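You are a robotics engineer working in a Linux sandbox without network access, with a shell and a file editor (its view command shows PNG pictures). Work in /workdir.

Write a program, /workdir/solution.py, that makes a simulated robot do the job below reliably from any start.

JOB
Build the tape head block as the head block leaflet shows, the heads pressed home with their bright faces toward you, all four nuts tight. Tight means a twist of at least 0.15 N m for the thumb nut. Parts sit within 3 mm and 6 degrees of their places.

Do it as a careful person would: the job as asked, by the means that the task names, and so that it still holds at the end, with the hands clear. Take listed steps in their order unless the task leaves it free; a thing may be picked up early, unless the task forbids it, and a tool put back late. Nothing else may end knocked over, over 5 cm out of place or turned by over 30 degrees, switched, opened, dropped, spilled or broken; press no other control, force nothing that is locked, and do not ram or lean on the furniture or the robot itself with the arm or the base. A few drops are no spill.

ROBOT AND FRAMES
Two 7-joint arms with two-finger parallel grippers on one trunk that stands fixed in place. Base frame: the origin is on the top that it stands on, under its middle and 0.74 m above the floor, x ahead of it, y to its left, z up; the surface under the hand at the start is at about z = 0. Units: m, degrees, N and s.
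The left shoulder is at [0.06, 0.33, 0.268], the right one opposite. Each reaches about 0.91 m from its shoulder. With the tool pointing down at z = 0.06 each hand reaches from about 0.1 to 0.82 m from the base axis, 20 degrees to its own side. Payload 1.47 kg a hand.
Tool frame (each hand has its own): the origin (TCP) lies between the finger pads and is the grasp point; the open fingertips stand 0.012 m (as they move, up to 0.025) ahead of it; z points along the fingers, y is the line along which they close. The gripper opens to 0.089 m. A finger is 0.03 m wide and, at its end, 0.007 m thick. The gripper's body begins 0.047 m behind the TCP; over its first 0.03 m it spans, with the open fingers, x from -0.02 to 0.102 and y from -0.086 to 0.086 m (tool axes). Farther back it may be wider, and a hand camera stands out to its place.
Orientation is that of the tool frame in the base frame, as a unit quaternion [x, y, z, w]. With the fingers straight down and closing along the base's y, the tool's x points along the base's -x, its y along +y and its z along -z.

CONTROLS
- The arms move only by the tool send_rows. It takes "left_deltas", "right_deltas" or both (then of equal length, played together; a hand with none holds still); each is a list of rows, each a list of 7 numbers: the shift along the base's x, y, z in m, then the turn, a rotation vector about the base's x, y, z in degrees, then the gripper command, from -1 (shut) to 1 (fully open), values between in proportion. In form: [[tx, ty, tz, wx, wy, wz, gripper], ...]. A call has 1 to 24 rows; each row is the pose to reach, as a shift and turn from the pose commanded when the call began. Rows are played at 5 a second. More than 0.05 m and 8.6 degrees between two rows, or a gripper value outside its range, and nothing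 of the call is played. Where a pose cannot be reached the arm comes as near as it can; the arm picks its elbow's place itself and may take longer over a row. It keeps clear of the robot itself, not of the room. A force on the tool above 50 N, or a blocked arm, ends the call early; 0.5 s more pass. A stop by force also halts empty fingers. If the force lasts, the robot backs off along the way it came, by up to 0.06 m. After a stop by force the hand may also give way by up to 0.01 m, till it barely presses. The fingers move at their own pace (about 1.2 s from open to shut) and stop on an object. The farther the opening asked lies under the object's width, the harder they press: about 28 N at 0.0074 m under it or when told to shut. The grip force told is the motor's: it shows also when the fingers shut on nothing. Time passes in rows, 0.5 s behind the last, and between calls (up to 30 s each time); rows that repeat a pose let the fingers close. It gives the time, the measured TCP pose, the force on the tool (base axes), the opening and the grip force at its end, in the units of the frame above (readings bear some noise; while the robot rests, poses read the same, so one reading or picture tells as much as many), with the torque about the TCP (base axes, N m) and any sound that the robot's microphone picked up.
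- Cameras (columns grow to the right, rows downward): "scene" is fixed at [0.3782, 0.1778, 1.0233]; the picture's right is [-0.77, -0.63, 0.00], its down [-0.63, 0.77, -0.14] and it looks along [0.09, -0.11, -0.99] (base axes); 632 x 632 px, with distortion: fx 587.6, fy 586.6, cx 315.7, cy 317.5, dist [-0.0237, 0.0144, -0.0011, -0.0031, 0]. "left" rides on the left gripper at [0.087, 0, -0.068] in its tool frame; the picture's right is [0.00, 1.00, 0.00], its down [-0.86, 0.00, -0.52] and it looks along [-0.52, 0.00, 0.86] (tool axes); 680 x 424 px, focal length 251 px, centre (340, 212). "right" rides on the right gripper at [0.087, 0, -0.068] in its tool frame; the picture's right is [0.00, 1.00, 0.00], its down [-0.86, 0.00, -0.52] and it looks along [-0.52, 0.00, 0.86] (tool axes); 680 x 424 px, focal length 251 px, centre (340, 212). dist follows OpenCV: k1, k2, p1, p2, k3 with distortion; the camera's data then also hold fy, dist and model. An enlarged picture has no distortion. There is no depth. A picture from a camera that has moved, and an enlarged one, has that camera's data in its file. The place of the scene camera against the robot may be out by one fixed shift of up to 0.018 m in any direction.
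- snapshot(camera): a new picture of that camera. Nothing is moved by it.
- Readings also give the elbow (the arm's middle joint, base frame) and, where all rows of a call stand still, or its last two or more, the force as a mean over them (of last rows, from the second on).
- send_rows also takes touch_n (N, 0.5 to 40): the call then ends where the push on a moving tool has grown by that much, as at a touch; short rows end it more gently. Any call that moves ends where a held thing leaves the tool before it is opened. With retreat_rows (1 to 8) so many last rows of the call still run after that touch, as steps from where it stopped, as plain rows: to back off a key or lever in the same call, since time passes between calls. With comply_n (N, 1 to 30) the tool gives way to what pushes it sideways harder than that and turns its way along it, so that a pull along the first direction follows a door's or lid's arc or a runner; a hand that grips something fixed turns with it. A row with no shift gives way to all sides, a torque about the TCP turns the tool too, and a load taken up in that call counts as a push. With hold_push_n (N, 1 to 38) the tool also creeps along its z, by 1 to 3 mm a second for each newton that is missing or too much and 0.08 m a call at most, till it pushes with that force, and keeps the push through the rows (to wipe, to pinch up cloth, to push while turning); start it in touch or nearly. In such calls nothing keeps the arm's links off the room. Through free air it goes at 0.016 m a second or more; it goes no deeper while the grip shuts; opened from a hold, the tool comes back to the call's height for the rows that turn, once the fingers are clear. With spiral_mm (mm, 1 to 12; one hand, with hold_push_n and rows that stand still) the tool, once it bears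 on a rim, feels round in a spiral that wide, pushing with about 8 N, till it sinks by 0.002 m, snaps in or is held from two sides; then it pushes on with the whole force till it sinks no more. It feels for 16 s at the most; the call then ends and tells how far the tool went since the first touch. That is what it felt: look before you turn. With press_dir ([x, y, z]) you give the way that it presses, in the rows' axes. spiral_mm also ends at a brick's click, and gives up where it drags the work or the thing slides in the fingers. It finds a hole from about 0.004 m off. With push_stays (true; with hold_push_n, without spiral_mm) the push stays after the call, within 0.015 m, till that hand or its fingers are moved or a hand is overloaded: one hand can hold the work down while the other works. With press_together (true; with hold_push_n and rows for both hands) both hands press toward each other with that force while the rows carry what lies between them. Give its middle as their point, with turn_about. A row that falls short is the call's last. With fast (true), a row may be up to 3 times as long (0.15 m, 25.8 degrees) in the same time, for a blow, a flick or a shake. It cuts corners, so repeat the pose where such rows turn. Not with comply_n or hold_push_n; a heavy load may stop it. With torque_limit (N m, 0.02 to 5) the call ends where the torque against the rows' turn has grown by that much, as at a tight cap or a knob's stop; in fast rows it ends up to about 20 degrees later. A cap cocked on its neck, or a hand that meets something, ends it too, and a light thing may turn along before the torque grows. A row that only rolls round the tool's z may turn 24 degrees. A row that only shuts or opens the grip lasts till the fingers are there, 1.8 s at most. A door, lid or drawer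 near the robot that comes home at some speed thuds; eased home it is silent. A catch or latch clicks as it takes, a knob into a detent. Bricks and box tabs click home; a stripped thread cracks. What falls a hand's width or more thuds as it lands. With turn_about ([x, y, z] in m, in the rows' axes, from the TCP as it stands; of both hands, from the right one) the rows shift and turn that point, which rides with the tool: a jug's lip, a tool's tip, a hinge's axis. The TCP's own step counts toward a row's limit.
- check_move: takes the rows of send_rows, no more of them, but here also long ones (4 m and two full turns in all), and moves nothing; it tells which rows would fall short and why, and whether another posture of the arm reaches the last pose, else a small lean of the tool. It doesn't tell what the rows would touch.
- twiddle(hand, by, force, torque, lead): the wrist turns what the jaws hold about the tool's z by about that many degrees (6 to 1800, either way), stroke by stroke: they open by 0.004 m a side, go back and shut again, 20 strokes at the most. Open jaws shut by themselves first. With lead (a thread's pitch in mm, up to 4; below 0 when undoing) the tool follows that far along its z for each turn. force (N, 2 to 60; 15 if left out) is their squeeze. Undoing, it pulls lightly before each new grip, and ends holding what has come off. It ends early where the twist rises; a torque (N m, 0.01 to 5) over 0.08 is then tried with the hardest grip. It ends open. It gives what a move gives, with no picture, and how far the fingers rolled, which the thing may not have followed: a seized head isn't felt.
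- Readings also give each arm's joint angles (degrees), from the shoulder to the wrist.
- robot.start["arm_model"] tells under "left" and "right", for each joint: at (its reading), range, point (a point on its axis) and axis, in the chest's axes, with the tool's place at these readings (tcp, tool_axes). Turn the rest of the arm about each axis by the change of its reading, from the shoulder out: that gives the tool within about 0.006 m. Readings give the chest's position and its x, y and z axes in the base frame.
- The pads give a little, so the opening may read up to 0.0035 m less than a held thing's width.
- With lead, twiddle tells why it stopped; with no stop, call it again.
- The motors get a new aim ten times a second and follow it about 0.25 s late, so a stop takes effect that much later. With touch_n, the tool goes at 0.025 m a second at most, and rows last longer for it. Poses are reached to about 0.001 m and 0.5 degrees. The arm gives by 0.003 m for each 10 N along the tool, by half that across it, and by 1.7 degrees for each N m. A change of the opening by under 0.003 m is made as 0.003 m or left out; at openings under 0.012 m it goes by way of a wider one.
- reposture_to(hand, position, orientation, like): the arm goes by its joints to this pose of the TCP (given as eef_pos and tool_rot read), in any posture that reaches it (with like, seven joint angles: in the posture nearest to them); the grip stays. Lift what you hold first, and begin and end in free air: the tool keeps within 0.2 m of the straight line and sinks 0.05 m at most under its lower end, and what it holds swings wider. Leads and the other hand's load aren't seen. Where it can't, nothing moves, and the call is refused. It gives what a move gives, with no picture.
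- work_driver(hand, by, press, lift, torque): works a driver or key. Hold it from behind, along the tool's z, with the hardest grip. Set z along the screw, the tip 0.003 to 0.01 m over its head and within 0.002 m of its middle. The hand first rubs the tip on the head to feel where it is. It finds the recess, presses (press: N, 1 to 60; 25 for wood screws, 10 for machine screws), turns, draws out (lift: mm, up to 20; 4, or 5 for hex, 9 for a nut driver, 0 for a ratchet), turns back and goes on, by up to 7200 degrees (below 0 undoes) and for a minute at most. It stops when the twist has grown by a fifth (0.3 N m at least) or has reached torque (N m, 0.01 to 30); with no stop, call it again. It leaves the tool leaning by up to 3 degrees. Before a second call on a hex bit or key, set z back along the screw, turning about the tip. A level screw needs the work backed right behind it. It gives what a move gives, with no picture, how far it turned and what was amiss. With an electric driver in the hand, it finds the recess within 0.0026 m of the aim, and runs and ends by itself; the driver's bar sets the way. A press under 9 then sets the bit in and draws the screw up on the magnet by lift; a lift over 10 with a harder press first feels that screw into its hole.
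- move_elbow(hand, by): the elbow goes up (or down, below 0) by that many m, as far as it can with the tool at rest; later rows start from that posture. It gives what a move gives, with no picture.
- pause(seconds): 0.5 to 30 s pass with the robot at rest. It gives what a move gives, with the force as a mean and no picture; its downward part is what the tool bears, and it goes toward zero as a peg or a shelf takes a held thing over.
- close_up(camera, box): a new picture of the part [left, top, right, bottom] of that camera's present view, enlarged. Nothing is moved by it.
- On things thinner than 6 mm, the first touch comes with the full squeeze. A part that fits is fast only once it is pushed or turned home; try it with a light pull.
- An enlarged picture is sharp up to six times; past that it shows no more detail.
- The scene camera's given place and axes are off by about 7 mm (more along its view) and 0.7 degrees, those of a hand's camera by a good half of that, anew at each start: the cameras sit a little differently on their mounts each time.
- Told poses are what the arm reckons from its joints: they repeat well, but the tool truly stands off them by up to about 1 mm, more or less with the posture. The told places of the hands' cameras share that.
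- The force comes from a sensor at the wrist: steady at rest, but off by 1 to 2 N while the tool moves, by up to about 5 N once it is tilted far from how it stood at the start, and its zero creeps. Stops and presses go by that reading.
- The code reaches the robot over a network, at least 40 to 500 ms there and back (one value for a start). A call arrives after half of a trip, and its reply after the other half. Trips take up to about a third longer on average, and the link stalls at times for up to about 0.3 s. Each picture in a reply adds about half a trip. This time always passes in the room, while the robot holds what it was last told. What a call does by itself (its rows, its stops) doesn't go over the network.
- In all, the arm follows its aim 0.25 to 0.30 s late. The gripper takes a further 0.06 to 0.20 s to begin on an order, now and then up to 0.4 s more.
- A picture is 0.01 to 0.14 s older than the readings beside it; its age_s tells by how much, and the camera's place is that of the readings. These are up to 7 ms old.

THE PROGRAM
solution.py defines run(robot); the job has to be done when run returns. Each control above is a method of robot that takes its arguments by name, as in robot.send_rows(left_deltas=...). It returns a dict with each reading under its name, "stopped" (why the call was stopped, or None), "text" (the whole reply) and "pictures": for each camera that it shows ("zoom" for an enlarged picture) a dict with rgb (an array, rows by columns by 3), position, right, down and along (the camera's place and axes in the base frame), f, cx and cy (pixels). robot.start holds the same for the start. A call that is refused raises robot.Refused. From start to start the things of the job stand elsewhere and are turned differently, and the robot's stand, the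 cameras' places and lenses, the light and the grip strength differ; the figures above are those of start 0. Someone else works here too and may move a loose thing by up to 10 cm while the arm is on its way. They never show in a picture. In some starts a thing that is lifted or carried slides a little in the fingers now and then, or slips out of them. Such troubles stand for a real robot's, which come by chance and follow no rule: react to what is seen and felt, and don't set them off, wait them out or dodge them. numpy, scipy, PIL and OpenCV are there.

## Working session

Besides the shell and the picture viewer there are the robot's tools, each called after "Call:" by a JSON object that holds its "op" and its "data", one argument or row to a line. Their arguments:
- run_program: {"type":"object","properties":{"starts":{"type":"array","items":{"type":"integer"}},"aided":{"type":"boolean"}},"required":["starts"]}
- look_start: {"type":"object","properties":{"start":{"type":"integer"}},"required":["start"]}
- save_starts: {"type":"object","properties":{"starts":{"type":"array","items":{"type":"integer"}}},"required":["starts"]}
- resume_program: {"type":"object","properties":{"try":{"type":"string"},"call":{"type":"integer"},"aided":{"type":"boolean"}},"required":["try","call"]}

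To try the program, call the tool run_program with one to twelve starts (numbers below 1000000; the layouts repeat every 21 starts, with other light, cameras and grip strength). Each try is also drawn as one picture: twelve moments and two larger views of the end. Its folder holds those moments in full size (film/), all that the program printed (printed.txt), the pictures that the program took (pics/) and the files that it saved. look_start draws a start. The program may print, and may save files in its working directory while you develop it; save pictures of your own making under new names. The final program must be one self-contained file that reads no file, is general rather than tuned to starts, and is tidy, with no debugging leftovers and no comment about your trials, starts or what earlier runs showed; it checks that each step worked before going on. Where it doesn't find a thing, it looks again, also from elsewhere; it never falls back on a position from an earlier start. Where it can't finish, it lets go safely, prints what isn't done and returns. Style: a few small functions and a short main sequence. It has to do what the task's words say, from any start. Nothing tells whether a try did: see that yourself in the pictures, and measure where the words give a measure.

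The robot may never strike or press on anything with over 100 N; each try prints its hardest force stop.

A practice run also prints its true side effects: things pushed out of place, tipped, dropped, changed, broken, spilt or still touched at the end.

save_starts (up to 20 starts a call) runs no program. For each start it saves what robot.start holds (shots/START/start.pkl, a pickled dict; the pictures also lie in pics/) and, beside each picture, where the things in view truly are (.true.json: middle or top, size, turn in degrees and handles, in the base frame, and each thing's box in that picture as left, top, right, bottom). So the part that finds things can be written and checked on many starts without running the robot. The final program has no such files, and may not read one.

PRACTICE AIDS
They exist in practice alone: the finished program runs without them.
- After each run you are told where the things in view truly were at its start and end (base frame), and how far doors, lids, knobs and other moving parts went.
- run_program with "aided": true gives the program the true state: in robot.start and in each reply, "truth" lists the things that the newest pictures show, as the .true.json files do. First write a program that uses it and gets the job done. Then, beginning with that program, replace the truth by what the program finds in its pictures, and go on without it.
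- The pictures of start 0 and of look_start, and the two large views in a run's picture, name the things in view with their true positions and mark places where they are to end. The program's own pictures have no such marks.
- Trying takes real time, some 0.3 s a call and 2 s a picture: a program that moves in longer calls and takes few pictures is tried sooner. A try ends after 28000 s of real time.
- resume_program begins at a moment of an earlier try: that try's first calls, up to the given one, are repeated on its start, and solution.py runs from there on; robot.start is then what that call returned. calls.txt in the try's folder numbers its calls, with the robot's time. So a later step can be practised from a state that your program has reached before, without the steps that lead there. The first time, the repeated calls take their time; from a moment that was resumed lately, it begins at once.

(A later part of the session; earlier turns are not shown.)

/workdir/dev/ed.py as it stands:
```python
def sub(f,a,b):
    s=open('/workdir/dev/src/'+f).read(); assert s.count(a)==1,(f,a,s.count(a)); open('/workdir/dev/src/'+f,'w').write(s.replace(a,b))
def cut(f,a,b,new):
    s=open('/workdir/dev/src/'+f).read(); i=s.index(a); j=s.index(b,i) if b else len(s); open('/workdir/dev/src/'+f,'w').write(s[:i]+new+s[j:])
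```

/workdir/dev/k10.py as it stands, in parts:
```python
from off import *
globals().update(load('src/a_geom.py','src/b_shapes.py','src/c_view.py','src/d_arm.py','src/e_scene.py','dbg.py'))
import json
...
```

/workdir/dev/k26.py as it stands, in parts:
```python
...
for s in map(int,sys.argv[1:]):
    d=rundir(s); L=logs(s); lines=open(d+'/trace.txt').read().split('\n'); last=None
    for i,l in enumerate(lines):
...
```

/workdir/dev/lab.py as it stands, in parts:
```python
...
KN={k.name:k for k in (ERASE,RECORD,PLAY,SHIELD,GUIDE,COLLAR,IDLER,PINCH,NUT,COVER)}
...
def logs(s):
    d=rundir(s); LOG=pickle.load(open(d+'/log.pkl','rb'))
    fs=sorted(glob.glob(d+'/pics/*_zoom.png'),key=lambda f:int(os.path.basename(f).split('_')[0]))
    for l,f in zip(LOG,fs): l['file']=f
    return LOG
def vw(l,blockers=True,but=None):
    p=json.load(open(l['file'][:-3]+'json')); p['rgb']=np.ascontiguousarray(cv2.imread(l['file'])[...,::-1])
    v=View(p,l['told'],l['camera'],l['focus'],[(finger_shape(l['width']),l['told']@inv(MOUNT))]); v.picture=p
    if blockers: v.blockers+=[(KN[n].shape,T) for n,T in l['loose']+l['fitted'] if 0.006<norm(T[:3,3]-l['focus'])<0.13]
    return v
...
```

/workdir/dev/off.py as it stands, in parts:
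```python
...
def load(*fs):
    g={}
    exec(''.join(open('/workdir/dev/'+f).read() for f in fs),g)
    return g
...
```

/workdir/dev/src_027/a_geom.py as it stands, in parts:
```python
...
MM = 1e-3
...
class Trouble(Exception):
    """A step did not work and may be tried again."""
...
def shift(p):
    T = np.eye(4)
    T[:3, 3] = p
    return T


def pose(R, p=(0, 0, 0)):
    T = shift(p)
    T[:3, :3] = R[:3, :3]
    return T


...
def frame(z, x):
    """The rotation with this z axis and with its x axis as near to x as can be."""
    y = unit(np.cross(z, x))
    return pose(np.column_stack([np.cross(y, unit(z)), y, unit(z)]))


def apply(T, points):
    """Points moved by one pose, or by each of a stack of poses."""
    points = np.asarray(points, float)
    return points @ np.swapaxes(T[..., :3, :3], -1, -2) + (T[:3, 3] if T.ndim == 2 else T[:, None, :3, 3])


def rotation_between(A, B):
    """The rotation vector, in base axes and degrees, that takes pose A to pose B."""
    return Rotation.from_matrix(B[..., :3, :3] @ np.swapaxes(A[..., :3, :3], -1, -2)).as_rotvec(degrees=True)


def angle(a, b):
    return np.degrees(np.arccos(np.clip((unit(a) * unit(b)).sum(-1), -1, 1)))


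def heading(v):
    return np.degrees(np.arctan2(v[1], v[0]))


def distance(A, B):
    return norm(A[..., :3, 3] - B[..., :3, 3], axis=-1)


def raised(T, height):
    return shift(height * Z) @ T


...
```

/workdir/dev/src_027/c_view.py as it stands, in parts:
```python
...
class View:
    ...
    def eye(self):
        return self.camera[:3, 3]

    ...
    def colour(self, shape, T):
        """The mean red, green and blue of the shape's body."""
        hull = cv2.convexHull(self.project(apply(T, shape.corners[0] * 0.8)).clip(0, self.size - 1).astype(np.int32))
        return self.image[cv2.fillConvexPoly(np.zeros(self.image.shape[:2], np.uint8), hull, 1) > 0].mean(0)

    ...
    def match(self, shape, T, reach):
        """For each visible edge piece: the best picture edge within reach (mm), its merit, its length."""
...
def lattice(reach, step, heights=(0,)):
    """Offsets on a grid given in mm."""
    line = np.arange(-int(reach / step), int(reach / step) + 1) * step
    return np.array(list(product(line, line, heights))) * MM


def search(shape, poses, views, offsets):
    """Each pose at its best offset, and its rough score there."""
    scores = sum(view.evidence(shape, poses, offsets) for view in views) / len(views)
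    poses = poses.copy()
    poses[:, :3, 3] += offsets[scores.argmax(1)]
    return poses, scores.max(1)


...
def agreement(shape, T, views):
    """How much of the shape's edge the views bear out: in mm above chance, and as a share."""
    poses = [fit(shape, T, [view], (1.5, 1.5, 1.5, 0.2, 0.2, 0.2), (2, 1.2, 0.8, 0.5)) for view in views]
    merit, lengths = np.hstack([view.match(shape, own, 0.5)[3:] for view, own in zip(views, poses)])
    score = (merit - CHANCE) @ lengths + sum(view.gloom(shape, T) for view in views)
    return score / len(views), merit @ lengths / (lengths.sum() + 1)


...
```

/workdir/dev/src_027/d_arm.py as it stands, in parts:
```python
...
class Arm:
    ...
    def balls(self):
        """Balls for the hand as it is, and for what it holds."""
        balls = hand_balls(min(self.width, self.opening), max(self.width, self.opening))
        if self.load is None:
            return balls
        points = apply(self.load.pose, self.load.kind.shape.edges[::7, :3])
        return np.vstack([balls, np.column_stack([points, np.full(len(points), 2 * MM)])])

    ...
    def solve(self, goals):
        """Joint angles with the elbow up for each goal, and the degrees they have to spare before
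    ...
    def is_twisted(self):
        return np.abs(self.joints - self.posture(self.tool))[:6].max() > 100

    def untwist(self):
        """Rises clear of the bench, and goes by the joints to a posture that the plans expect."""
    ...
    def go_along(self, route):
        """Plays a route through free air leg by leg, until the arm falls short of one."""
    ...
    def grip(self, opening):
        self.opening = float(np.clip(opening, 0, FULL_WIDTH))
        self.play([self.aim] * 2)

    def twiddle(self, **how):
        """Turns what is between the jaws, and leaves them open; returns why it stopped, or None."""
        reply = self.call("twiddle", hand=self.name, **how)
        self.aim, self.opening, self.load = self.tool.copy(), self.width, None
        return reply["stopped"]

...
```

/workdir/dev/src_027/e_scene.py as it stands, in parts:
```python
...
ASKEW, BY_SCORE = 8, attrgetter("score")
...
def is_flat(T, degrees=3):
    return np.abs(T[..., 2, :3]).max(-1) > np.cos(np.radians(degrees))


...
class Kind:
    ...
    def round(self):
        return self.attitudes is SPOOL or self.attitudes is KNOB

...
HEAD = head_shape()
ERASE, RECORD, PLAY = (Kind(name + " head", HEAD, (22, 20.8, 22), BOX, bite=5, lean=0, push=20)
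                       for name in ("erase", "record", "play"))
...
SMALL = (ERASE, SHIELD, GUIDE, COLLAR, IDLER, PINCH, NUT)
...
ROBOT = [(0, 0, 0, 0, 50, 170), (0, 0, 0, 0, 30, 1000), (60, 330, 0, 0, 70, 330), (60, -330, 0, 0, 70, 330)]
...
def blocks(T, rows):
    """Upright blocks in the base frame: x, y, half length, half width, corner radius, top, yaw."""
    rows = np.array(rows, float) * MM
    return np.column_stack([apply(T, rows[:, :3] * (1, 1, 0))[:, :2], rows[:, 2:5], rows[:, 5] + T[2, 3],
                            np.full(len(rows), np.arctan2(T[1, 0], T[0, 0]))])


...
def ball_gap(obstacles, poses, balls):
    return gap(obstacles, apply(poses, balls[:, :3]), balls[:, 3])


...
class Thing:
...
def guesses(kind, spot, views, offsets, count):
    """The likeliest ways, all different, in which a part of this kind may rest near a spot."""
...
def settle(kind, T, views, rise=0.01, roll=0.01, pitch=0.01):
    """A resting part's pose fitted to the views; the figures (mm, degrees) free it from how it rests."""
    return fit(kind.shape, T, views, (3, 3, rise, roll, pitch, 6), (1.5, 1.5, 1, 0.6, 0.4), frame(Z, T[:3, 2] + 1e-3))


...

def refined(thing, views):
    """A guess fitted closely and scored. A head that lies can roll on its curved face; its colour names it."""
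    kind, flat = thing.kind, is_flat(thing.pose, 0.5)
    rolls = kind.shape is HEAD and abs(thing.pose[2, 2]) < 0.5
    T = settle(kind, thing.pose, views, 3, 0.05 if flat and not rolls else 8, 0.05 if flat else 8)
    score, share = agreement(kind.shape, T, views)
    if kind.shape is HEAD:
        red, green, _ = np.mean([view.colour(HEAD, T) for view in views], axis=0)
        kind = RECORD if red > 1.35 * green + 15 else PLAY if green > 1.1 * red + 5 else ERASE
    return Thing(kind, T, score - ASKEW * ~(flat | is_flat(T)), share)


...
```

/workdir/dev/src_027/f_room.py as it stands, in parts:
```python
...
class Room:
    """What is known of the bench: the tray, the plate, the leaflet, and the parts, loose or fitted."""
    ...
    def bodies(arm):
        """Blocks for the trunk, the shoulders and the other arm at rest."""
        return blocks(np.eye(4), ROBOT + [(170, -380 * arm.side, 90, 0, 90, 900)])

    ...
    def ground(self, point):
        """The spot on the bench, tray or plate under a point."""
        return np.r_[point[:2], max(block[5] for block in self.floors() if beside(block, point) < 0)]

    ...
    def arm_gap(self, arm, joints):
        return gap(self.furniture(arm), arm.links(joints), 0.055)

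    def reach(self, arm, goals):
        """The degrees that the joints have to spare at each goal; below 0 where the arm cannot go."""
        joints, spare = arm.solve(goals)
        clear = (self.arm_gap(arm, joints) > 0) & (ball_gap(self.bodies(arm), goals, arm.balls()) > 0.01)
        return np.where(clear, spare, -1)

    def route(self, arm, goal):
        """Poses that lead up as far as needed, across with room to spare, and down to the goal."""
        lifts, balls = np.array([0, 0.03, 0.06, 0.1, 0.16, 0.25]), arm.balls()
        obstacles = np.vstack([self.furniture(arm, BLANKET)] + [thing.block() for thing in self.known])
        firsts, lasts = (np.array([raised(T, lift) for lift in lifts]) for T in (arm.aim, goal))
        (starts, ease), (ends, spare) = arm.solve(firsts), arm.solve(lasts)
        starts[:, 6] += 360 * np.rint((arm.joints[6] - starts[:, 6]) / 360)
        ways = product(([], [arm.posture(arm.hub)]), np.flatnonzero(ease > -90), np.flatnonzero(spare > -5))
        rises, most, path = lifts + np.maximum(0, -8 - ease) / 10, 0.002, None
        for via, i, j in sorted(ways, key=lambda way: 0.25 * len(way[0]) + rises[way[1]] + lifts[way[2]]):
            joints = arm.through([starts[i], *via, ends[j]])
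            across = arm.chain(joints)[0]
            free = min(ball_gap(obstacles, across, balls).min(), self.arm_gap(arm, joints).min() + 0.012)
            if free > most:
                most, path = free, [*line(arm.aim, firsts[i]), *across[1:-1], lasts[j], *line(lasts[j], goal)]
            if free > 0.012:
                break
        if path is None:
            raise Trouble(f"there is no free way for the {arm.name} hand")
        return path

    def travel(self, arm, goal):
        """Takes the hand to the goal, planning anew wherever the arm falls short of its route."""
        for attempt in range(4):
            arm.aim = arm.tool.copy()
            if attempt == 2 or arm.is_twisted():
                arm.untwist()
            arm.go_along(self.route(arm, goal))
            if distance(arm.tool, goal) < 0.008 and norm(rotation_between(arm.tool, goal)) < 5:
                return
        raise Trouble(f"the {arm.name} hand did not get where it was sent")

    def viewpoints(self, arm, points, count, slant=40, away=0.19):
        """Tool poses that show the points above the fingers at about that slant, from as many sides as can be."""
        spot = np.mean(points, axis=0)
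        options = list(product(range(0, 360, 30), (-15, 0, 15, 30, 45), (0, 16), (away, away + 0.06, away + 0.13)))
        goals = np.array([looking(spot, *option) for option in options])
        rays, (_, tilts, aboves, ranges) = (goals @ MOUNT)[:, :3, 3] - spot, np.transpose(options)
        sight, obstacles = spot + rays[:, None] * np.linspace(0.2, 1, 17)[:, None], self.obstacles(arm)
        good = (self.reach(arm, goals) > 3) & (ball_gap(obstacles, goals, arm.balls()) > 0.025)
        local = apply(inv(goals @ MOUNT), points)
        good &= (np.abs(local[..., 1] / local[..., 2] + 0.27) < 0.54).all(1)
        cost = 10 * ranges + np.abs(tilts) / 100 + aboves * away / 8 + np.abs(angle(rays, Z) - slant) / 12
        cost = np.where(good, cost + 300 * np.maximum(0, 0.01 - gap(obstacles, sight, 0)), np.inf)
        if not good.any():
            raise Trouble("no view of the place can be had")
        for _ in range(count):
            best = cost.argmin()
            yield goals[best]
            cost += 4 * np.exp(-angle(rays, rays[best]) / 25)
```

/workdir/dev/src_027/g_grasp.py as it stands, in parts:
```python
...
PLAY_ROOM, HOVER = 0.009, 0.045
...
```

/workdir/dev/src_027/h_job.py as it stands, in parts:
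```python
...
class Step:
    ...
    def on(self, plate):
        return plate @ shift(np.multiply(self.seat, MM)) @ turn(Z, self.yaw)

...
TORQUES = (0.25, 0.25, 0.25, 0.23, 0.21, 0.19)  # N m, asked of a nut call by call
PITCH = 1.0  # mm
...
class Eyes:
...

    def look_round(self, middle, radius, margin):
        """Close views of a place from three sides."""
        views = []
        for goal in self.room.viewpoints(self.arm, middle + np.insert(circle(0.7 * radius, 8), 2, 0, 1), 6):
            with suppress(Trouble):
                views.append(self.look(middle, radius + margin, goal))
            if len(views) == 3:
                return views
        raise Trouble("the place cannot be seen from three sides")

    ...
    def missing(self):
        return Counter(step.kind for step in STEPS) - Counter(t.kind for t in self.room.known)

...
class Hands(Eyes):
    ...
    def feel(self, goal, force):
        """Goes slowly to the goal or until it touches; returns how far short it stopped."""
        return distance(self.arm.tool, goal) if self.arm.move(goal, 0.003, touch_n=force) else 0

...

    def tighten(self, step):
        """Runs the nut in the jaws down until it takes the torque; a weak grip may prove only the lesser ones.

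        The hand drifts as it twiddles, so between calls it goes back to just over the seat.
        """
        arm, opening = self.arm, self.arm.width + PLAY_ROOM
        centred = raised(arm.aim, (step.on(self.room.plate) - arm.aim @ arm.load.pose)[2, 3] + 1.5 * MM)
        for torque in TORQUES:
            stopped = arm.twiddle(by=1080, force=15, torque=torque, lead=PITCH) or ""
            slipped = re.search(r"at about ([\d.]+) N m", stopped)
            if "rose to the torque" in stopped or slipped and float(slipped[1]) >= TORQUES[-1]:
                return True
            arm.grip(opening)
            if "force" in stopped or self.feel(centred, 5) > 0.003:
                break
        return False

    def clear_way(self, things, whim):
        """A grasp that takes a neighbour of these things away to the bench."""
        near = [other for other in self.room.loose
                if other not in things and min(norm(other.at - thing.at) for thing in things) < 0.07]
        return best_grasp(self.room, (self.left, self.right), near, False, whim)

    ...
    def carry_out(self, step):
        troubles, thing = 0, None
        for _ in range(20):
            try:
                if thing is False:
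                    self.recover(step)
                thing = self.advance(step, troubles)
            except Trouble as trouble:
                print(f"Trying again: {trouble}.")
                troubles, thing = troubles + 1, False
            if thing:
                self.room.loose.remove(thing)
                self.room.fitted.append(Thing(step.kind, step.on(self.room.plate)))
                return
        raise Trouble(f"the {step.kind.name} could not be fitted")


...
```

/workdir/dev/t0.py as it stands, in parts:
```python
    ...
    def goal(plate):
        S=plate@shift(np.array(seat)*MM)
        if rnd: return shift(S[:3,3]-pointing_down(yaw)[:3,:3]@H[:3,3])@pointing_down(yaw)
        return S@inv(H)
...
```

```bash
cd /workdir/dev; ./py - <<'E'
from ed import *
cut('h_job.py','    def tighten(','    def clear_way(','''    def tighten(self, step):
        """Runs the nut in the jaws down until it takes the torque; a weak grip may prove only the lesser ones.

        The hand drifts as it twiddles, so between calls it goes back, without rolling, to just over the seat.
        """
        arm, opening = self.arm, self.arm.width + PLAY_ROOM
        centred = raised(arm.aim, (step.on(self.room.plate) - arm.aim @ arm.load.pose)[2, 3] + 1.5 * MM)
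        for torque in TORQUES:
            stopped = arm.twiddle(by=1080, force=15, torque=torque, lead=PITCH) or ""
            slipped = re.search(r"at about ([\\d.]+) N m", stopped)
            if "rose to the torque" in stopped or slipped and float(slipped[1]) >= TORQUES[-1]:
                return True
            if stopped and not slipped and "on nothing" not in stopped:
                break
            arm.grip(opening)
            if self.feel(pose(frame(centred[:3, 2], arm.aim[:3, 0]), centred[:3, 3]), 5) > 0.003:
                break
        return False

''')
cut('e_scene.py','def refined(',None,'''def refined(thing, views, propped=False):
    """A guess fitted closely and scored. A head that lies can roll on its curved face; its colour names it."""
    kind, flat = thing.kind, is_flat(thing.pose, 0.5) and not propped
    rolls = kind.shape is HEAD and abs(thing.pose[2, 2]) < 0.5
    T = settle(kind, thing.pose, views, 3, 0.05 if flat and not rolls else 8, 0.05 if flat else 8)
    score, share = agreement(kind.shape, T, views)
    if kind.shape is HEAD:
        red, green, _ = np.mean([view.colour(HEAD, T) for view in views], axis=0)
        kind = RECORD if red > 1.35 * green + 15 else PLAY if green > 1.1 * red + 5 else ERASE
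    return Thing(kind, T, score - ASKEW * (propped or not (flat or is_flat(T))), share)


def recognise(kinds, spot, views, offsets, count, known):
    """The likeliest thing that rests near a spot and is not known yet; if none fits well, it may be propped up."""
    rough = [thing for kind in kinds for thing in guesses(kind, spot, views, offsets, count)
             if not any(map(thing.same_as, known))]
    fine = sorted((refined(thing, views) for thing in sorted(rough, key=BY_SCORE)[-count:]), key=BY_SCORE)
    if fine and fine[-1].share < 0.7 and len(views) > 2:
        fine += [refined(refined(thing, views, True), views, True) for thing in fine[-5:]]
    return max(fine, key=BY_SCORE, default=Thing(kinds[0], shift(spot)))
''')
sub('f_room.py','''ROBOT + [(170, -380 * arm.side, 90, 0, 90, 900)])''','''ROBOT + [(170, -380 * arm.side, 90, 0, 90, 900), (60, -330 * arm.side, 0, 0, 130, 900)])''')
sub('f_room.py','''        return blocks(np.eye(4), ROBOT + [(170, -380 * arm.side, 90, 0, 90, 900), (60, -330 * arm.side, 0, 0, 130, 900)])''','''        other = [(60, -330 * arm.side, 0, 0, 130, 900), (170, -380 * arm.side, 90, 0, 90, 900)]
        return blocks(np.eye(4), ROBOT + other)''')
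sub('f_room.py','''        """The degrees that the joints have to spare at each goal; below 0 where the arm cannot go."""
        joints, spare = arm.solve(goals)
        clear = (self.arm_gap(arm, joints) > 0) & (ball_gap(self.bodies(arm), goals, arm.balls()) > 0.01)
        return np.where(clear, spare, -1)
''','''        """The degrees that the joints have to spare at each goal; below 0 where the arm cannot go.

        Hand and wrist stay in front of the trunk, since there may be no way back from beside it.
        """
        joints, spare = arm.solve(goals)
        clear = (self.arm_gap(arm, joints) > 0) & (ball_gap(self.bodies(arm), goals, arm.balls()) > 0.01)
        in_front = apply(goals, [(0, 0, 0), (0, 0, -0.2)])[..., 0].min(1) > 0.07
        return np.where(clear & in_front, spare, -1)
''')
sub('f_room.py','''        """Poses that lead up as far as needed, across with room to spare, and down to the goal."""''','''        """Poses that lead up as far as needed, across with room to spare, and down to the goal; or None."""''')
sub('f_room.py','''        if path is None:
            raise Trouble(f"there is no free way for the {arm.name} hand")
        return path
''','''        return path
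''')
cut('f_room.py','    def travel(','    def viewpoints(','''    def travel(self, arm, goal):
        """Takes the hand to the goal, planning anew wherever the arm falls short of its route."""
        for attempt in range(4):
            arm.aim = arm.tool.copy()
            route = self.route(arm, goal)
            if attempt == 2 or arm.is_twisted() or not (route or self.route(arm, arm.hub)):
                arm.untwist()
                route = self.route(arm, goal)
            if not route:
                break
            arm.go_along(route)
            if distance(arm.tool, goal) < 0.008 and norm(rotation_between(arm.tool, goal)) < 5:
                return
        raise Trouble(f"the {arm.name} hand cannot get where it is sent")

''')
sub('h_job.py','''        troubles, thing = 0, None
        for _ in range(20):
''','''        """Fits one part, however many moves it takes; gives up after many troubles or long searches."""
        troubles, thing, patience = 0, None, self.surveys + 4
        for _ in range(20):
''')
sub('h_job.py','''                return
        raise Trouble(f"the {step.kind.name} could not be fitted")''','''                return
            if self.surveys >= patience and step.kind in self.missing():
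                break
        raise Trouble(f"the {step.kind.name} could not be fitted")''')
E
cat > k30.py <<'E'
# old against new recognition on the inspections that were not convincing
from lab import *
import re,sys
for d in sys.argv[1:]:
    L=logs(d)
    for l in open(d+'/trace.txt'):
        m=re.match(r'\[(\d+) .* see (.*) (-?\d+) ([\d.]+)$',l.strip())
        if not m or float(m[4])>=0.7 or 'cover' in l or int(m[3])<4: continue
        es_=[x for x in L if x['n']<=int(m[1])][-3:]
        if es_[0]['by']!='look_round': continue
        vs=[vw(x) for x in es_]; room=Room(); room.tray=room.plate=es_[0]['plate']
        spot=room.ground(vs[0].focus)
        if abs(vs[0].focus[2]-spot[2]-0.011)>0.003: continue
        known=[Thing(KN[a],T) for a,T in es_[0]['loose']+es_[0]['fitted']]
        t=recognise(SMALL,spot,vs,lattice(20,1.5,range(-10,13,2)),16,known)
        if t.score>int(m[3])+2 or t.sure: print(d[-3:],m[1],re.sub(r'err \[.*\] ','',m[2]),m[3],m[4],'->',t.kind.name,(t.at*1e3).round(),f't{angle(t.pose[:3,2],Z):.0f} y{heading(t.pose[:3,0]):.0f} {t.score:.0f} {t.share:.2f}','SURE' if t.sure else '',flush=True)
E
(timeout 400 ./py k30.py /workdir/runs/027_start{295,299,301,294,296,297} & timeout 400 ./py k30.py /workdir/runs/025_start{274,278,275,288} /workdir/runs/027_start{298,300,302,303,304,305} > /tmp/o2; wait; cat /tmp/o2) 2>&1 | cut -c1-170
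```

```text
295 169 erase head [695.6, 21.6, 23.7] t90 y-4 24 0.54 -> erase head [696.  23.  22.] t100 y1 66 0.81 SURE
295 195 erase head [696.2, 21.5, 23.0] t0 y-0 23 0.54 -> erase head [696.  23.  22.] t79 y-180 37 0.68 SURE
295 256 erase head [696.5, 22.4, 22.5] t90 y-91 30 0.58 -> erase head [696.  23.  22.] t99 y0 55 0.77 SURE
295 293 erase head [700.2, 22.0, 22.9] t90 y-1 30 0.58 -> erase head [700.  23.  22.] t97 y-0 51 0.75 SURE
295 341 erase head [585.8, 223.6, 9.8] t90 y0 20 0.51 -> erase head [586. 223.   9.] t0 y-90 24 0.55 SURE
295 443 record head [578.5, 188.9, 10.8] t90 y-32 62 0.69 -> record head [578. 189.  11.] t93 y-30 64 0.74 SURE
295 861 pinch roller [321.3, 38.3, 30.8] t50 y-93 45 0.68 -> pinch roller [321.  38.  31.] t49 y-86 61 0.76 SURE
299 131 record head [791.8, 72.9, 22.5] t90 y105 25 0.55 -> record head [790.  73.  22.] t100 y101 62 0.81 SURE
301 295 record head [574.3, 187.4, 9.4] t90 y151 50 0.68 -> record head [574. 188.  10.] t89 y152 58 0.77 SURE
274 165 erase head [695.9, 21.6, 23.1] t90 y-3 true t100 y0.0 23 0.54 -> erase head [697.  23.  21.] t101 y1 63 0.80 SURE
274 180 erase head [696.5, 21.7, 22.1] t0 y-1 true t100 y0.0 26 0.56 -> erase head [697.  23.  21.] t100 y2 57 0.78 SURE
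278 128 record head [792.1, 72.7, 19.9] t90 y99 true t99 y100.0 37 0.61 -> record head [792.  73.  20.] t90 y99 37 0.61 SURE
302 268 erase head [563.9, 165.4, 9.8] t90 y165 53 0.69 -> erase head [564. 165.  10.] t87 y165 54 0.74 SURE
```

```bash
cd /workdir/dev; ls; cat opt.py; cat mk.sh; wc -l src/*.py; diff -r src_027 src
```

```text
cache.py
cal0.py
cal1.py
cal2.py
calib.pkl
col106.pkl
d008.npy
dbg.py
dims.py
dims2.py
ed.py
feat.pkl
fix008.pkl
fix008b.pkl
grip0.py
guessa.pkl
guessb.pkl
k1.py
k10.py
k11.py
k12.py
k13.py
k14.py
k15.py
k16.py
k17.py
k18.py
k19.py
k2.py
k20.py
k21.py
k22.py
k23.py
k24.py
k25.py
k26.py
k27.py
k28.py
k29.py
k3.py
k30.py
k4.py
k5.py
k6.py
k7.py
k8.py
k9.py
kin0.py
lab.py
lay.py
mk.sh
mont.py
off.py
opt.py
py
spy.py
src
src_022
src_025
src_027
t0.py
t1.py
t2.py
t3.py
t4.py
things128.pkl
things133.pkl
things135.pkl
things136.pkl
tr.sh
v1.py
x0.py
x1.py
x2.py
x3.py
x5.py
x6.py
OPT=dict(limit=9600,troubles=14)
#!/bin/sh
cd /workdir/dev; cat "$@" > ../solution.py
  100 src/a_geom.py
  141 src/b_shapes.py
  203 src/c_view.py
  192 src/d_arm.py
  219 src/e_scene.py
  108 src/f_room.py
  146 src/g_grasp.py
  372 src/h_job.py
 1481 total
diff -r src_027/e_scene.py src/e_scene.py
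200c200
< def refined(thing, views):
---
> def refined(thing, views, propped=False):
202c202
<     kind, flat = thing.kind, is_flat(thing.pose, 0.5)
---
>     kind, flat = thing.kind, is_flat(thing.pose, 0.5) and not propped
209c209
<     return Thing(kind, T, score - ASKEW * ~(flat | is_flat(T)), share)
---
>     return Thing(kind, T, score - ASKEW * (propped or not (flat or is_flat(T))), share)
213c213
<     """The likeliest thing that rests near a spot and is not known yet."""
---
>     """The likeliest thing that rests near a spot and is not known yet; if none fits well, it may be propped up."""
216,217c216,219
<     rough = sorted(rough, key=BY_SCORE)[-count:]
<     return max((refined(thing, views) for thing in rough), key=BY_SCORE, default=Thing(kinds[0], shift(spot)))
---
>     fine = sorted((refined(thing, views) for thing in sorted(rough, key=BY_SCORE)[-count:]), key=BY_SCORE)
>     if fine and fine[-1].share < 0.7 and len(views) > 2:
>         fine += [refined(refined(thing, views, True), views, True) for thing in fine[-5:]]
>     return max(fine, key=BY_SCORE, default=Thing(kinds[0], shift(spot)))
diff -r src_027/f_room.py src/f_room.py
21c21,22
<         return blocks(np.eye(4), ROBOT + [(170, -380 * arm.side, 90, 0, 90, 900)])
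---
>         other = [(60, -330 * arm.side, 0, 0, 130, 900), (170, -380 * arm.side, 90, 0, 90, 900)]
>         return blocks(np.eye(4), ROBOT + other)
47c48,51
<         """The degrees that the joints have to spare at each goal; below 0 where the arm cannot go."""
---
>         """The degrees that the joints have to spare at each goal; below 0 where the arm cannot go.
> 
>         Hand and wrist stay in front of the trunk, since there may be no way back from beside it.
>         """
50c54,55
<         return np.where(clear, spare, -1)
---
>         in_front = apply(goals, [(0, 0, 0), (0, 0, -0.2)])[..., 0].min(1) > 0.07
>         return np.where(clear & in_front, spare, -1)
53c58
<         """Poses that lead up as far as needed, across with room to spare, and down to the goal."""
---
>         """Poses that lead up as far as needed, across with room to spare, and down to the goal; or None."""
69,70d73
<         if path is None:
<             raise Trouble(f"there is no free way for the {arm.name} hand")
77c80,81
<             if attempt == 2 or arm.is_twisted():
---
>             route = self.route(arm, goal)
>             if attempt == 2 or arm.is_twisted() or not (route or self.route(arm, arm.hub)):
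79c83,86
<             arm.go_along(self.route(arm, goal))
---
>                 route = self.route(arm, goal)
>             if not route:
>                 break
>             arm.go_along(route)
82c89
<         raise Trouble(f"the {arm.name} hand did not get where it was sent")
---
>         raise Trouble(f"the {arm.name} hand cannot get where it is sent")
diff -r src_027/h_job.py src/h_job.py
268c268
<         The hand drifts as it twiddles, so between calls it goes back to just over the seat.
---
>         The hand drifts as it twiddles, so between calls it goes back, without rolling, to just over the seat.
276a277,278
>             if stopped and not slipped and "on nothing" not in stopped:
>                 break
278c280
<             if "force" in stopped or self.feel(centred, 5) > 0.003:
---
>             if self.feel(pose(frame(centred[:3, 2], arm.aim[:3, 0]), centred[:3, 3]), 5) > 0.003:
336c338,339
<         troubles, thing = 0, None
---
>         """Fits one part, however many moves it takes; gives up after many troubles or long searches."""
>         troubles, thing, patience = 0, None, self.surveys + 4
348a352,353
>             if self.surveys >= patience and step.kind in self.missing():
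>                 break
```

```bash
cd /workdir/dev; cat src/h_job.py
```

```text
# ---------------------------------------------------------------- the job

@dataclass
class Step:
    """A part, its seat on the plate (mm), and how far over the seat it meets its socket or post."""
    kind: Kind
    seat: tuple
    entry: float
    yaw: float = 0

    def on(self, plate):
        return plate @ shift(np.multiply(self.seat, MM)) @ turn(Z, self.yaw)

    def height_of(self, thing, plate):
        """How far (mm) the thing stands over this seat, if it is in line with it."""
        seat = self.on(plate)
        twist = min(self.kind.twist(thing.pose, seat @ turn(Z, yaw)) for yaw in self.kind.yaws)
        *aside, over = (thing.at - seat[:3, 3]) / MM
        return over if thing.kind is self.kind and twist < 6 and norm(aside) < TOLERANCE else np.inf


STEPS = [Step(ERASE, (-44, 25, 11), 8), Step(RECORD, (0, 25, 11), 8), Step(PLAY, (44, 25, 11), 8),
         Step(SHIELD, (44, 25, 13.5), 22),
         Step(COLLAR, (-105, -31, 6), 39), Step(COLLAR, (105, -31, 6), 39),
         Step(GUIDE, (-84, 27, 15.5), 50), Step(GUIDE, (84, 27, 15.5), 50),
         Step(COVER, (0, 27, 35), 19, yaw=90), Step(IDLER, (-105, -31, 20), 27), Step(PINCH, (105, -31, 20), 27),
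         Step(NUT, (-84, 27, 46), 11), Step(NUT, (84, 27, 46), 11),
         Step(NUT, (-105, -31, 35), 11), Step(NUT, (105, -31, 35), 11)]
# Tiles to search, in the tray's frame: x, y, half length, half width.
TRAY = [(x, 0.05, 0.105, 0.18) for x in (0.315, 0.105, -0.105, -0.315)]
BENCH = [(x, -0.23, 0.18, 0.105) for x in (0.18, -0.18)]
TORQUES = (0.25, 0.25, 0.25, 0.23, 0.21, 0.19)  # N m, asked of a nut call by call
PITCH = 1.0  # mm
FIRMEST = 30  # N, the hardest push on a part
TOLERANCE = 3.5  # mm, for a part as the camera measures it


class Eyes:
    """Finds things and keeps the room's lists true. One arm works at a time; the other rests."""

    def __init__(self, robot):
        self.room, self.left, self.right = Room(), Arm(robot, "left", 1), Arm(robot, "right", -1)
        self.arm, self.surveys, self.barren, self.last_seen = self.right, 0, [], None

    def use(self, arm):
        if arm is not self.arm:
            self.room.travel(self.arm, self.arm.rest)
            self.arm = arm
        return arm

    def look(self, points, margin, goal=None, but=None):
        if goal is not None:
            self.room.travel(self.arm, goal)
        view = self.arm.look(points, margin)
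        view.blockers += [(thing.kind.shape, thing.pose) for thing in self.room.known
                          if thing is not but and norm(thing.at - view.focus) < margin + 0.1]
        return view

    def overview(self, aside=0.0):
        """Two pictures of the whole bench."""
        self.use(self.left)
        goals = shift((0.47, 0.12, 0.42)) @ pointing_down(-90, 35), shift((0.42, -0.05, 0.42)) @ pointing_down(0, 25)
        return [self.look((0.5, -0.1, 0), 1, shift((aside, 0, 0)) @ goal) for goal in goals]

    def calibrate(self, arm):
        """Finds how the arm's camera sits on its mount; returns the plate's pose as that arm sees it."""
        self.use(arm)
        plate = self.room.plate
        views = [self.look(apply(plate, PLATE.edges[:, :3]), 0.015, looking(plate[:3, 3], arm.side * yaw, tilt))
                 for yaw, tilt in ((-110, -15), (-110, 45), (-20, 25), (90, -15), (90, 25))]
        arm.mount_error, plate = fit_mount(views, plate)
        for view in views:
            view.camera = view.told @ arm.mount_error
        return pose(frame(Z, plate[:3, 0]), plate[:3, 3]) if agreement(PLATE, plate, views)[1] > 0.6 else None

    def find_kit(self):
        """Finds the plate and the leaflet, and brings both cameras into one frame."""
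        room = self.room
        for aside in (0, 0.08, -0.08):
            views = self.overview(aside)
            room.tray = room.plate = find(PLATE, shift((0.5, 0, 0.03)), views[:1], 200, 180)
            room.leaflet = find(LEAFLET, room.plate @ shift((0, 0.24, -0.03)), views, 160, 20)
            room.tray = room.plate = self.calibrate(self.left)
            other = None if room.plate is None else self.calibrate(self.right)
            if other is not None:
                self.right.offset = (room.plate - other)[:3, 3]
                room.leaflet = find(LEAFLET, room.plate @ shift((0, 0.24, -0.03)), self.overview(), 160, 20)
                return
        raise Trouble("the plate cannot be found")

    def look_round(self, middle, radius, margin):
        """Close views of a place from three sides."""
        views = []
        for goal in self.room.viewpoints(self.arm, middle + np.insert(circle(0.7 * radius, 8), 2, 0, 1), 6):
            with suppress(Trouble):
                views.append(self.look(middle, radius + margin, goal))
            if len(views) == 3:
                return views
        raise Trouble("the place cannot be seen from three sides")

    def inspect(self, kinds, spot, heights=range(-10, 13, 2), expected=None):
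        """Looks closely at what rests near a spot, and notes it if it is one of these kinds."""
        room, middle = self.room, spot + (max(heights) + min(heights) + 20) / 2 * MM * Z
        views = self.look_round(middle, max(max(kind.size) for kind in kinds) / 2 * MM, (20 + max(heights) / 4) * MM)
        offsets, thing = lattice(20, 1.5, heights), None
        if expected is not None:
            thing = refined(Thing(kinds[0], search(kinds[0].shape, expected[None], views, offsets)[0][0]), views)
        if thing is None or thing.share < 0.65:
            thing = recognise(kinds, spot, views, offsets, 16, room.known)
        if thing.sure and not any(map(thing.same_as, room.known)):
            room.loose.append(thing)
            return thing
        return None

    def inspect_seat(self, step):
        """The part on this step's socket or post, at whatever height, or None."""
        seat = step.on(self.room.plate)
        return self.inspect([step.kind], seat[:3, 3] - step.kind.depth(seat) * Z, range(-2, step.entry + 4), seat)

    def follow_plate(self):
        """The plate lies loose; if it has been moved, so has all that is fitted to it."""
        room, ends = self.room, [(0.105, 0, 0), (-0.105, 0, 0)]
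        views = self.look_round(room.plate[:3, 3], 0.13, 0.04)
        plate = max(room.plate, find(PLATE, room.plate, views, 100, 30), key=lambda T: agreement(PLATE, T, views))
        if norm(apply(plate, ends) - apply(room.plate, ends), axis=1).max() > 2.5 * MM:
            for thing in room.fitted:
                thing.pose = plate @ inv(room.plate) @ thing.pose
            room.plate = plate

    def missing(self):
        return Counter(step.kind for step in STEPS) - Counter(t.kind for t in self.room.known)

    def scan(self, x, y, *half):
        """Pictures a tile of the bench: forgets what has gone from it, and scores the spots where something is new."""
        room = self.room
        corners = apply(room.tray, np.insert(rectangle(*np.multiply(half, 2) + 0.03, x, y), 2, -0.02, 1))
        view = self.look(corners, 0, next(room.viewpoints(self.arm, corners, 1, (0, 25, 15)[self.surveys % 3], 0.36)))
        view.blockers = view.blockers[:1]
        for thing in list(room.loose):
            if (np.abs(apply(inv(room.tray), thing.at)[:2] - (x, y)) <= half).all() and refind(thing, view) is None:
                room.loose.remove(thing)
        return [(recognise(SMALL, spot, [view], lattice(18, 1.2), 4, room.known).score, spot)
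                for spot in map(room.ground, blobs(view, room.tray, x, y, *half)) if not room.taken(spot)]

    def promise(self, score, spot):
        """Spots that were inspected in vain count for less, and so does the plate's own print."""
        on_plate = spot[2] > self.room.plate[2, 3] - MM
        return score - 25 * on_plate - 15 * sum(norm(spot - barren) < 0.02 for barren in self.barren)

    def survey(self, tiles):
        """Scans the tiles and inspects the likeliest spots, until too many have come to nothing."""
        room, hints, patience = self.room, [], len(self.barren) + len(tiles)
        for tile in tiles:
            with suppress(Trouble):
                hints += self.scan(*tile)
        if COVER in self.missing() and (cover := recognise([COVER], Z, self.overview(), None, 4, [])).sure:
            self.inspect([COVER], cover.at - 0.01 * Z)
        for score, spot in sorted(hints, key=lambda hint: -self.promise(*hint)):
            if score > 0 and self.missing() and len(self.barren) <= patience and not room.taken(spot):
                with suppress(Trouble):
                    if not self.inspect(SMALL, spot):
                        self.barren.append(spot)

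    def take_stock(self):
        """Looks round the place of the last trouble, over the tray and on the bench, till no part is missing."""
        near = [] if self.last_seen is None else [(*apply(inv(self.room.tray), self.last_seen)[:2], 0.12, 0.12)]
        for tiles in (near, TRAY, BENCH, TRAY):
            self.survey(tiles)
            if not self.missing():
                return
            self.surveys += tiles is BENCH


class Hands(Eyes):
    """Takes parts up, turns them upright and fits them."""

    def follow(self, thing):
        """Measures the thing again from just over it; it may have been moved."""
        view = self.look(thing.at, (max(thing.kind.size) / 2 + 14) * MM, but=thing)
        T = refind(thing, view)
        if T is None:
            self.room.loose.remove(thing)
            raise Trouble(f"the {thing.kind.name} is no longer where it was")
        thing.pose = T

    def feel(self, goal, force):
        """Goes slowly to the goal or until it touches; returns how far short it stopped."""
        return distance(self.arm.tool, goal) if self.arm.move(goal, 0.003, touch_n=force) else 0

    def pick(self, grasp):
        arm, thing, self.last_seen = self.use(grasp.arm), grasp.thing, grasp.thing.at
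        arm.opening, way = grasp.opening, way_out(thing.pose @ grasp.approach)
        self.room.travel(arm, shift(HOVER * way) @ thing.pose @ grasp.approach)
        self.follow(thing)
        goal = thing.pose @ grasp.approach
        arm.move(shift((HOVER - 0.005) * way) @ goal)
        short = self.feel(goal, 5)
        self.room.loose.remove(thing)
        if short > 0.004:
            raise Trouble(f"the fingers met something on their way to the {thing.kind.name}")
        if short:
            arm.move(shift(MM * way) @ arm.aim)
        arm.grip(0)
        if not grasp.width - 0.004 < arm.width < grasp.opening - PLAY_ROOM + 0.003:
            arm.grip(grasp.opening)
            raise Trouble(f"the jaws did not close on the {thing.kind.name}")
        offset = apply(inv(arm.tool), (goal @ grasp.hold)[:3, 3])
        arm.load = Thing(thing.kind, pose(grasp.hold, (offset[0], grasp.hold[1, 3], offset[2])))

    def lift(self):
        arm, name = self.arm, self.arm.load.kind.name
        if arm.move(shift(HOVER * way_out(arm.aim)) @ arm.aim, 0.01):
            self.let_go()
            raise Trouble(f"the {name} did not come up")

    def let_go(self):
        arm, self.last_seen = self.arm, (self.arm.tool @ (self.arm.load.pose if self.arm.load else np.eye(4)))[:3, 3]
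        arm.grip(arm.width + PLAY_ROOM)
        arm.load = None
        arm.move(shift(HOVER * way_out(arm.aim)) @ arm.aim, 0.015)

    def set_down(self, tilt):
        """Puts the load on the bench and looks how it has come to rest."""
        arm, kind = self.arm, self.arm.load.kind
        goal = bench_goal(self.room, arm, tilt, self.left)
        self.room.travel(arm, raised(goal, 0.025))
        self.feel(raised(goal, -0.004), 2.5)
        self.let_go()
        if not self.inspect([kind], self.room.ground(self.last_seen), range(-4, 5, 2)):
            raise Trouble(f"the {kind.name} is not where it was set down")

    def line_up(self, step):
        """Carries the load over its seat and looks at the plate; returns the tool's pose that has it home."""
        arm, room = self.arm, self.room
        seat = step.on(room.plate)
        spin = turn(Z, seat_yaw(room, arm, seat))
        room.travel(arm, raised(seat @ spin @ inv(arm.load.pose), step.entry * MM + 0.025))
        view = self.look(room.ground(seat[:3, 3]), 0.08)
        view.blockers.append((step.kind.shape, arm.tool @ arm.load.pose))
        plate = fit(PLATE, room.plate, [view], (1, 1, 0.1, 0.01, 0.01, 0.2), (2, 1, 0.5, 0.5))
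        return step.on(plate) @ spin @ inv(arm.load.pose)

    def press(self, step, force):
        """Pushes the load down its socket or post until it takes the force; the arm gives 0.4 mm to the newton."""
        self.feel(raised(self.arm.aim, -(step.entry + 0.4 * force) * MM), force)

    def enter(self, step, goal):
        """Lowers the load over its post or into its socket, feeling round for that where it meets the rim."""
        arm, inside, snaps = self.arm, (step.entry - 3) * MM, step.kind.shape is HEAD
        for spiral in (3, 5):
            arm.move(raised(goal, (step.entry + 10) * MM), 0.01)
            if self.feel(goal, 4) < inside and not snaps:
                self.press(step, step.kind.push)
                return
            rim = arm.tool[2, 3]
            arm.play([arm.aim] * 5, hold_push_n=step.kind.push, spiral_mm=spiral)
            if arm.tool[2, 3] < max(goal[2, 3] + inside, rim - 0.005):
                if snaps and "snap" not in arm.heard:
                    self.press(step, FIRMEST)
                return
        raise Trouble(f"the {step.kind.name} did not find its place")

    def tighten(self, step):
        """Runs the nut in the jaws down until it takes the torque; a weak grip may prove only the lesser ones.

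        The hand drifts as it twiddles, so between calls it goes back, without rolling, to just over the seat.
        """
        arm, opening = self.arm, self.arm.width + PLAY_ROOM
        centred = raised(arm.aim, (step.on(self.room.plate) - arm.aim @ arm.load.pose)[2, 3] + 1.5 * MM)
        for torque in TORQUES:
            stopped = arm.twiddle(by=1080, force=15, torque=torque, lead=PITCH) or ""
            slipped = re.search(r"at about ([\d.]+) N m", stopped)
            if "rose to the torque" in stopped or slipped and float(slipped[1]) >= TORQUES[-1]:
                return True
            if stopped and not slipped and "on nothing" not in stopped:
                break
            arm.grip(opening)
            if self.feel(pose(frame(centred[:3, 2], arm.aim[:3, 0]), centred[:3, 3]), 5) > 0.003:
                break
        return False

    def clear_way(self, things, whim):
        """A grasp that takes a neighbour of these things away to the bench."""
        near = [other for other in self.room.loose
                if other not in things and min(norm(other.at - thing.at) for thing in things) < 0.07]
        return best_grasp(self.room, (self.left, self.right), near, False, whim)

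    def advance(self, step, whim):
        """Brings a part one move nearer to its seat; returns it once it is seen to be home."""
        room = self.room
        things = [thing for thing in room.loose if thing.kind is step.kind]
        if not things:
            raise Trouble(f"no {step.kind.name} can be found")
        begun = [thing for thing in things if step.height_of(thing, room.plate) < step.entry - 3]
        grasp = best_grasp(room, (self.left, self.right), begun or things, True, whim) or self.clear_way(things, whim)
        if grasp is None:
            raise Trouble(f"the {step.kind.name} cannot be gripped")
        self.pick(grasp)
        if grasp.tilt is not None:
            self.lift()
            return self.set_down(grasp.tilt)
        if begun:
            self.press(step, min(FIRMEST, step.kind.push + 7 * whim))
        else:
            self.lift()
            self.enter(step, self.line_up(step))
        fast = step.kind is not NUT or self.tighten(step)
        self.let_go()
        thing = self.inspect_seat(step)
        if not (thing and fast and abs(step.height_of(thing, room.plate)) < TOLERANCE):
            raise Trouble(f"the {step.kind.name} is not home")
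        return thing

    def make_safe(self):
        """Ends with the hand empty and lifted."""
        arm = self.arm
        if arm.load:
            arm.grip(0)
        if arm.load and arm.width > 0.008:
            tilts, _ = settings(arm.load.kind, arm.load.pose[None], hand_balls(arm.width, arm.width + PLAY_ROOM))
            self.set_down(tilts[0])
        elif arm.load or arm.aim[2, 3] < 0.1:
            self.let_go()

    def recover(self, step):
        """After a trouble: frees the hand and looks where everything is now."""
        self.make_safe()
        self.use(self.left).opening = FULL_WIDTH
        with suppress(Trouble):
            self.follow_plate()
        self.take_stock()
        if step.kind in self.missing():
            self.inspect_seat(step)

    def carry_out(self, step):
        """Fits one part, however many moves it takes; gives up after many troubles or long searches."""
        troubles, thing, patience = 0, None, self.surveys + 4
        for _ in range(20):
            try:
                if thing is False:
                    self.recover(step)
                thing = self.advance(step, troubles)
            except Trouble as trouble:
                print(f"Trying again: {trouble}.")
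                troubles, thing = troubles + 1, False
            if thing:
                self.room.loose.remove(thing)
                self.room.fitted.append(Thing(step.kind, step.on(self.room.plate)))
                return
            if self.surveys >= patience and step.kind in self.missing():
                break
        raise Trouble(f"the {step.kind.name} could not be fitted")


def run(robot):
    hands = Hands(robot)
    try:
        hands.find_kit()
        hands.take_stock()
        for step in STEPS:
            hands.carry_out(step)
        print("The head block is built.")
    except (Trouble, robot.Refused) as trouble:
        left = ", ".join(step.kind.name for step in STEPS[len(hands.room.fitted):])
        print(f"Stopped: {trouble}. Not fitted: {left}.")
    for finish in (hands.make_safe, lambda: hands.room.travel(hands.arm, hands.arm.rest)):
        try:
            finish()
        except (Trouble, robot.Refused) as trouble:
            print(f"Could not clear away: {trouble}.")
```

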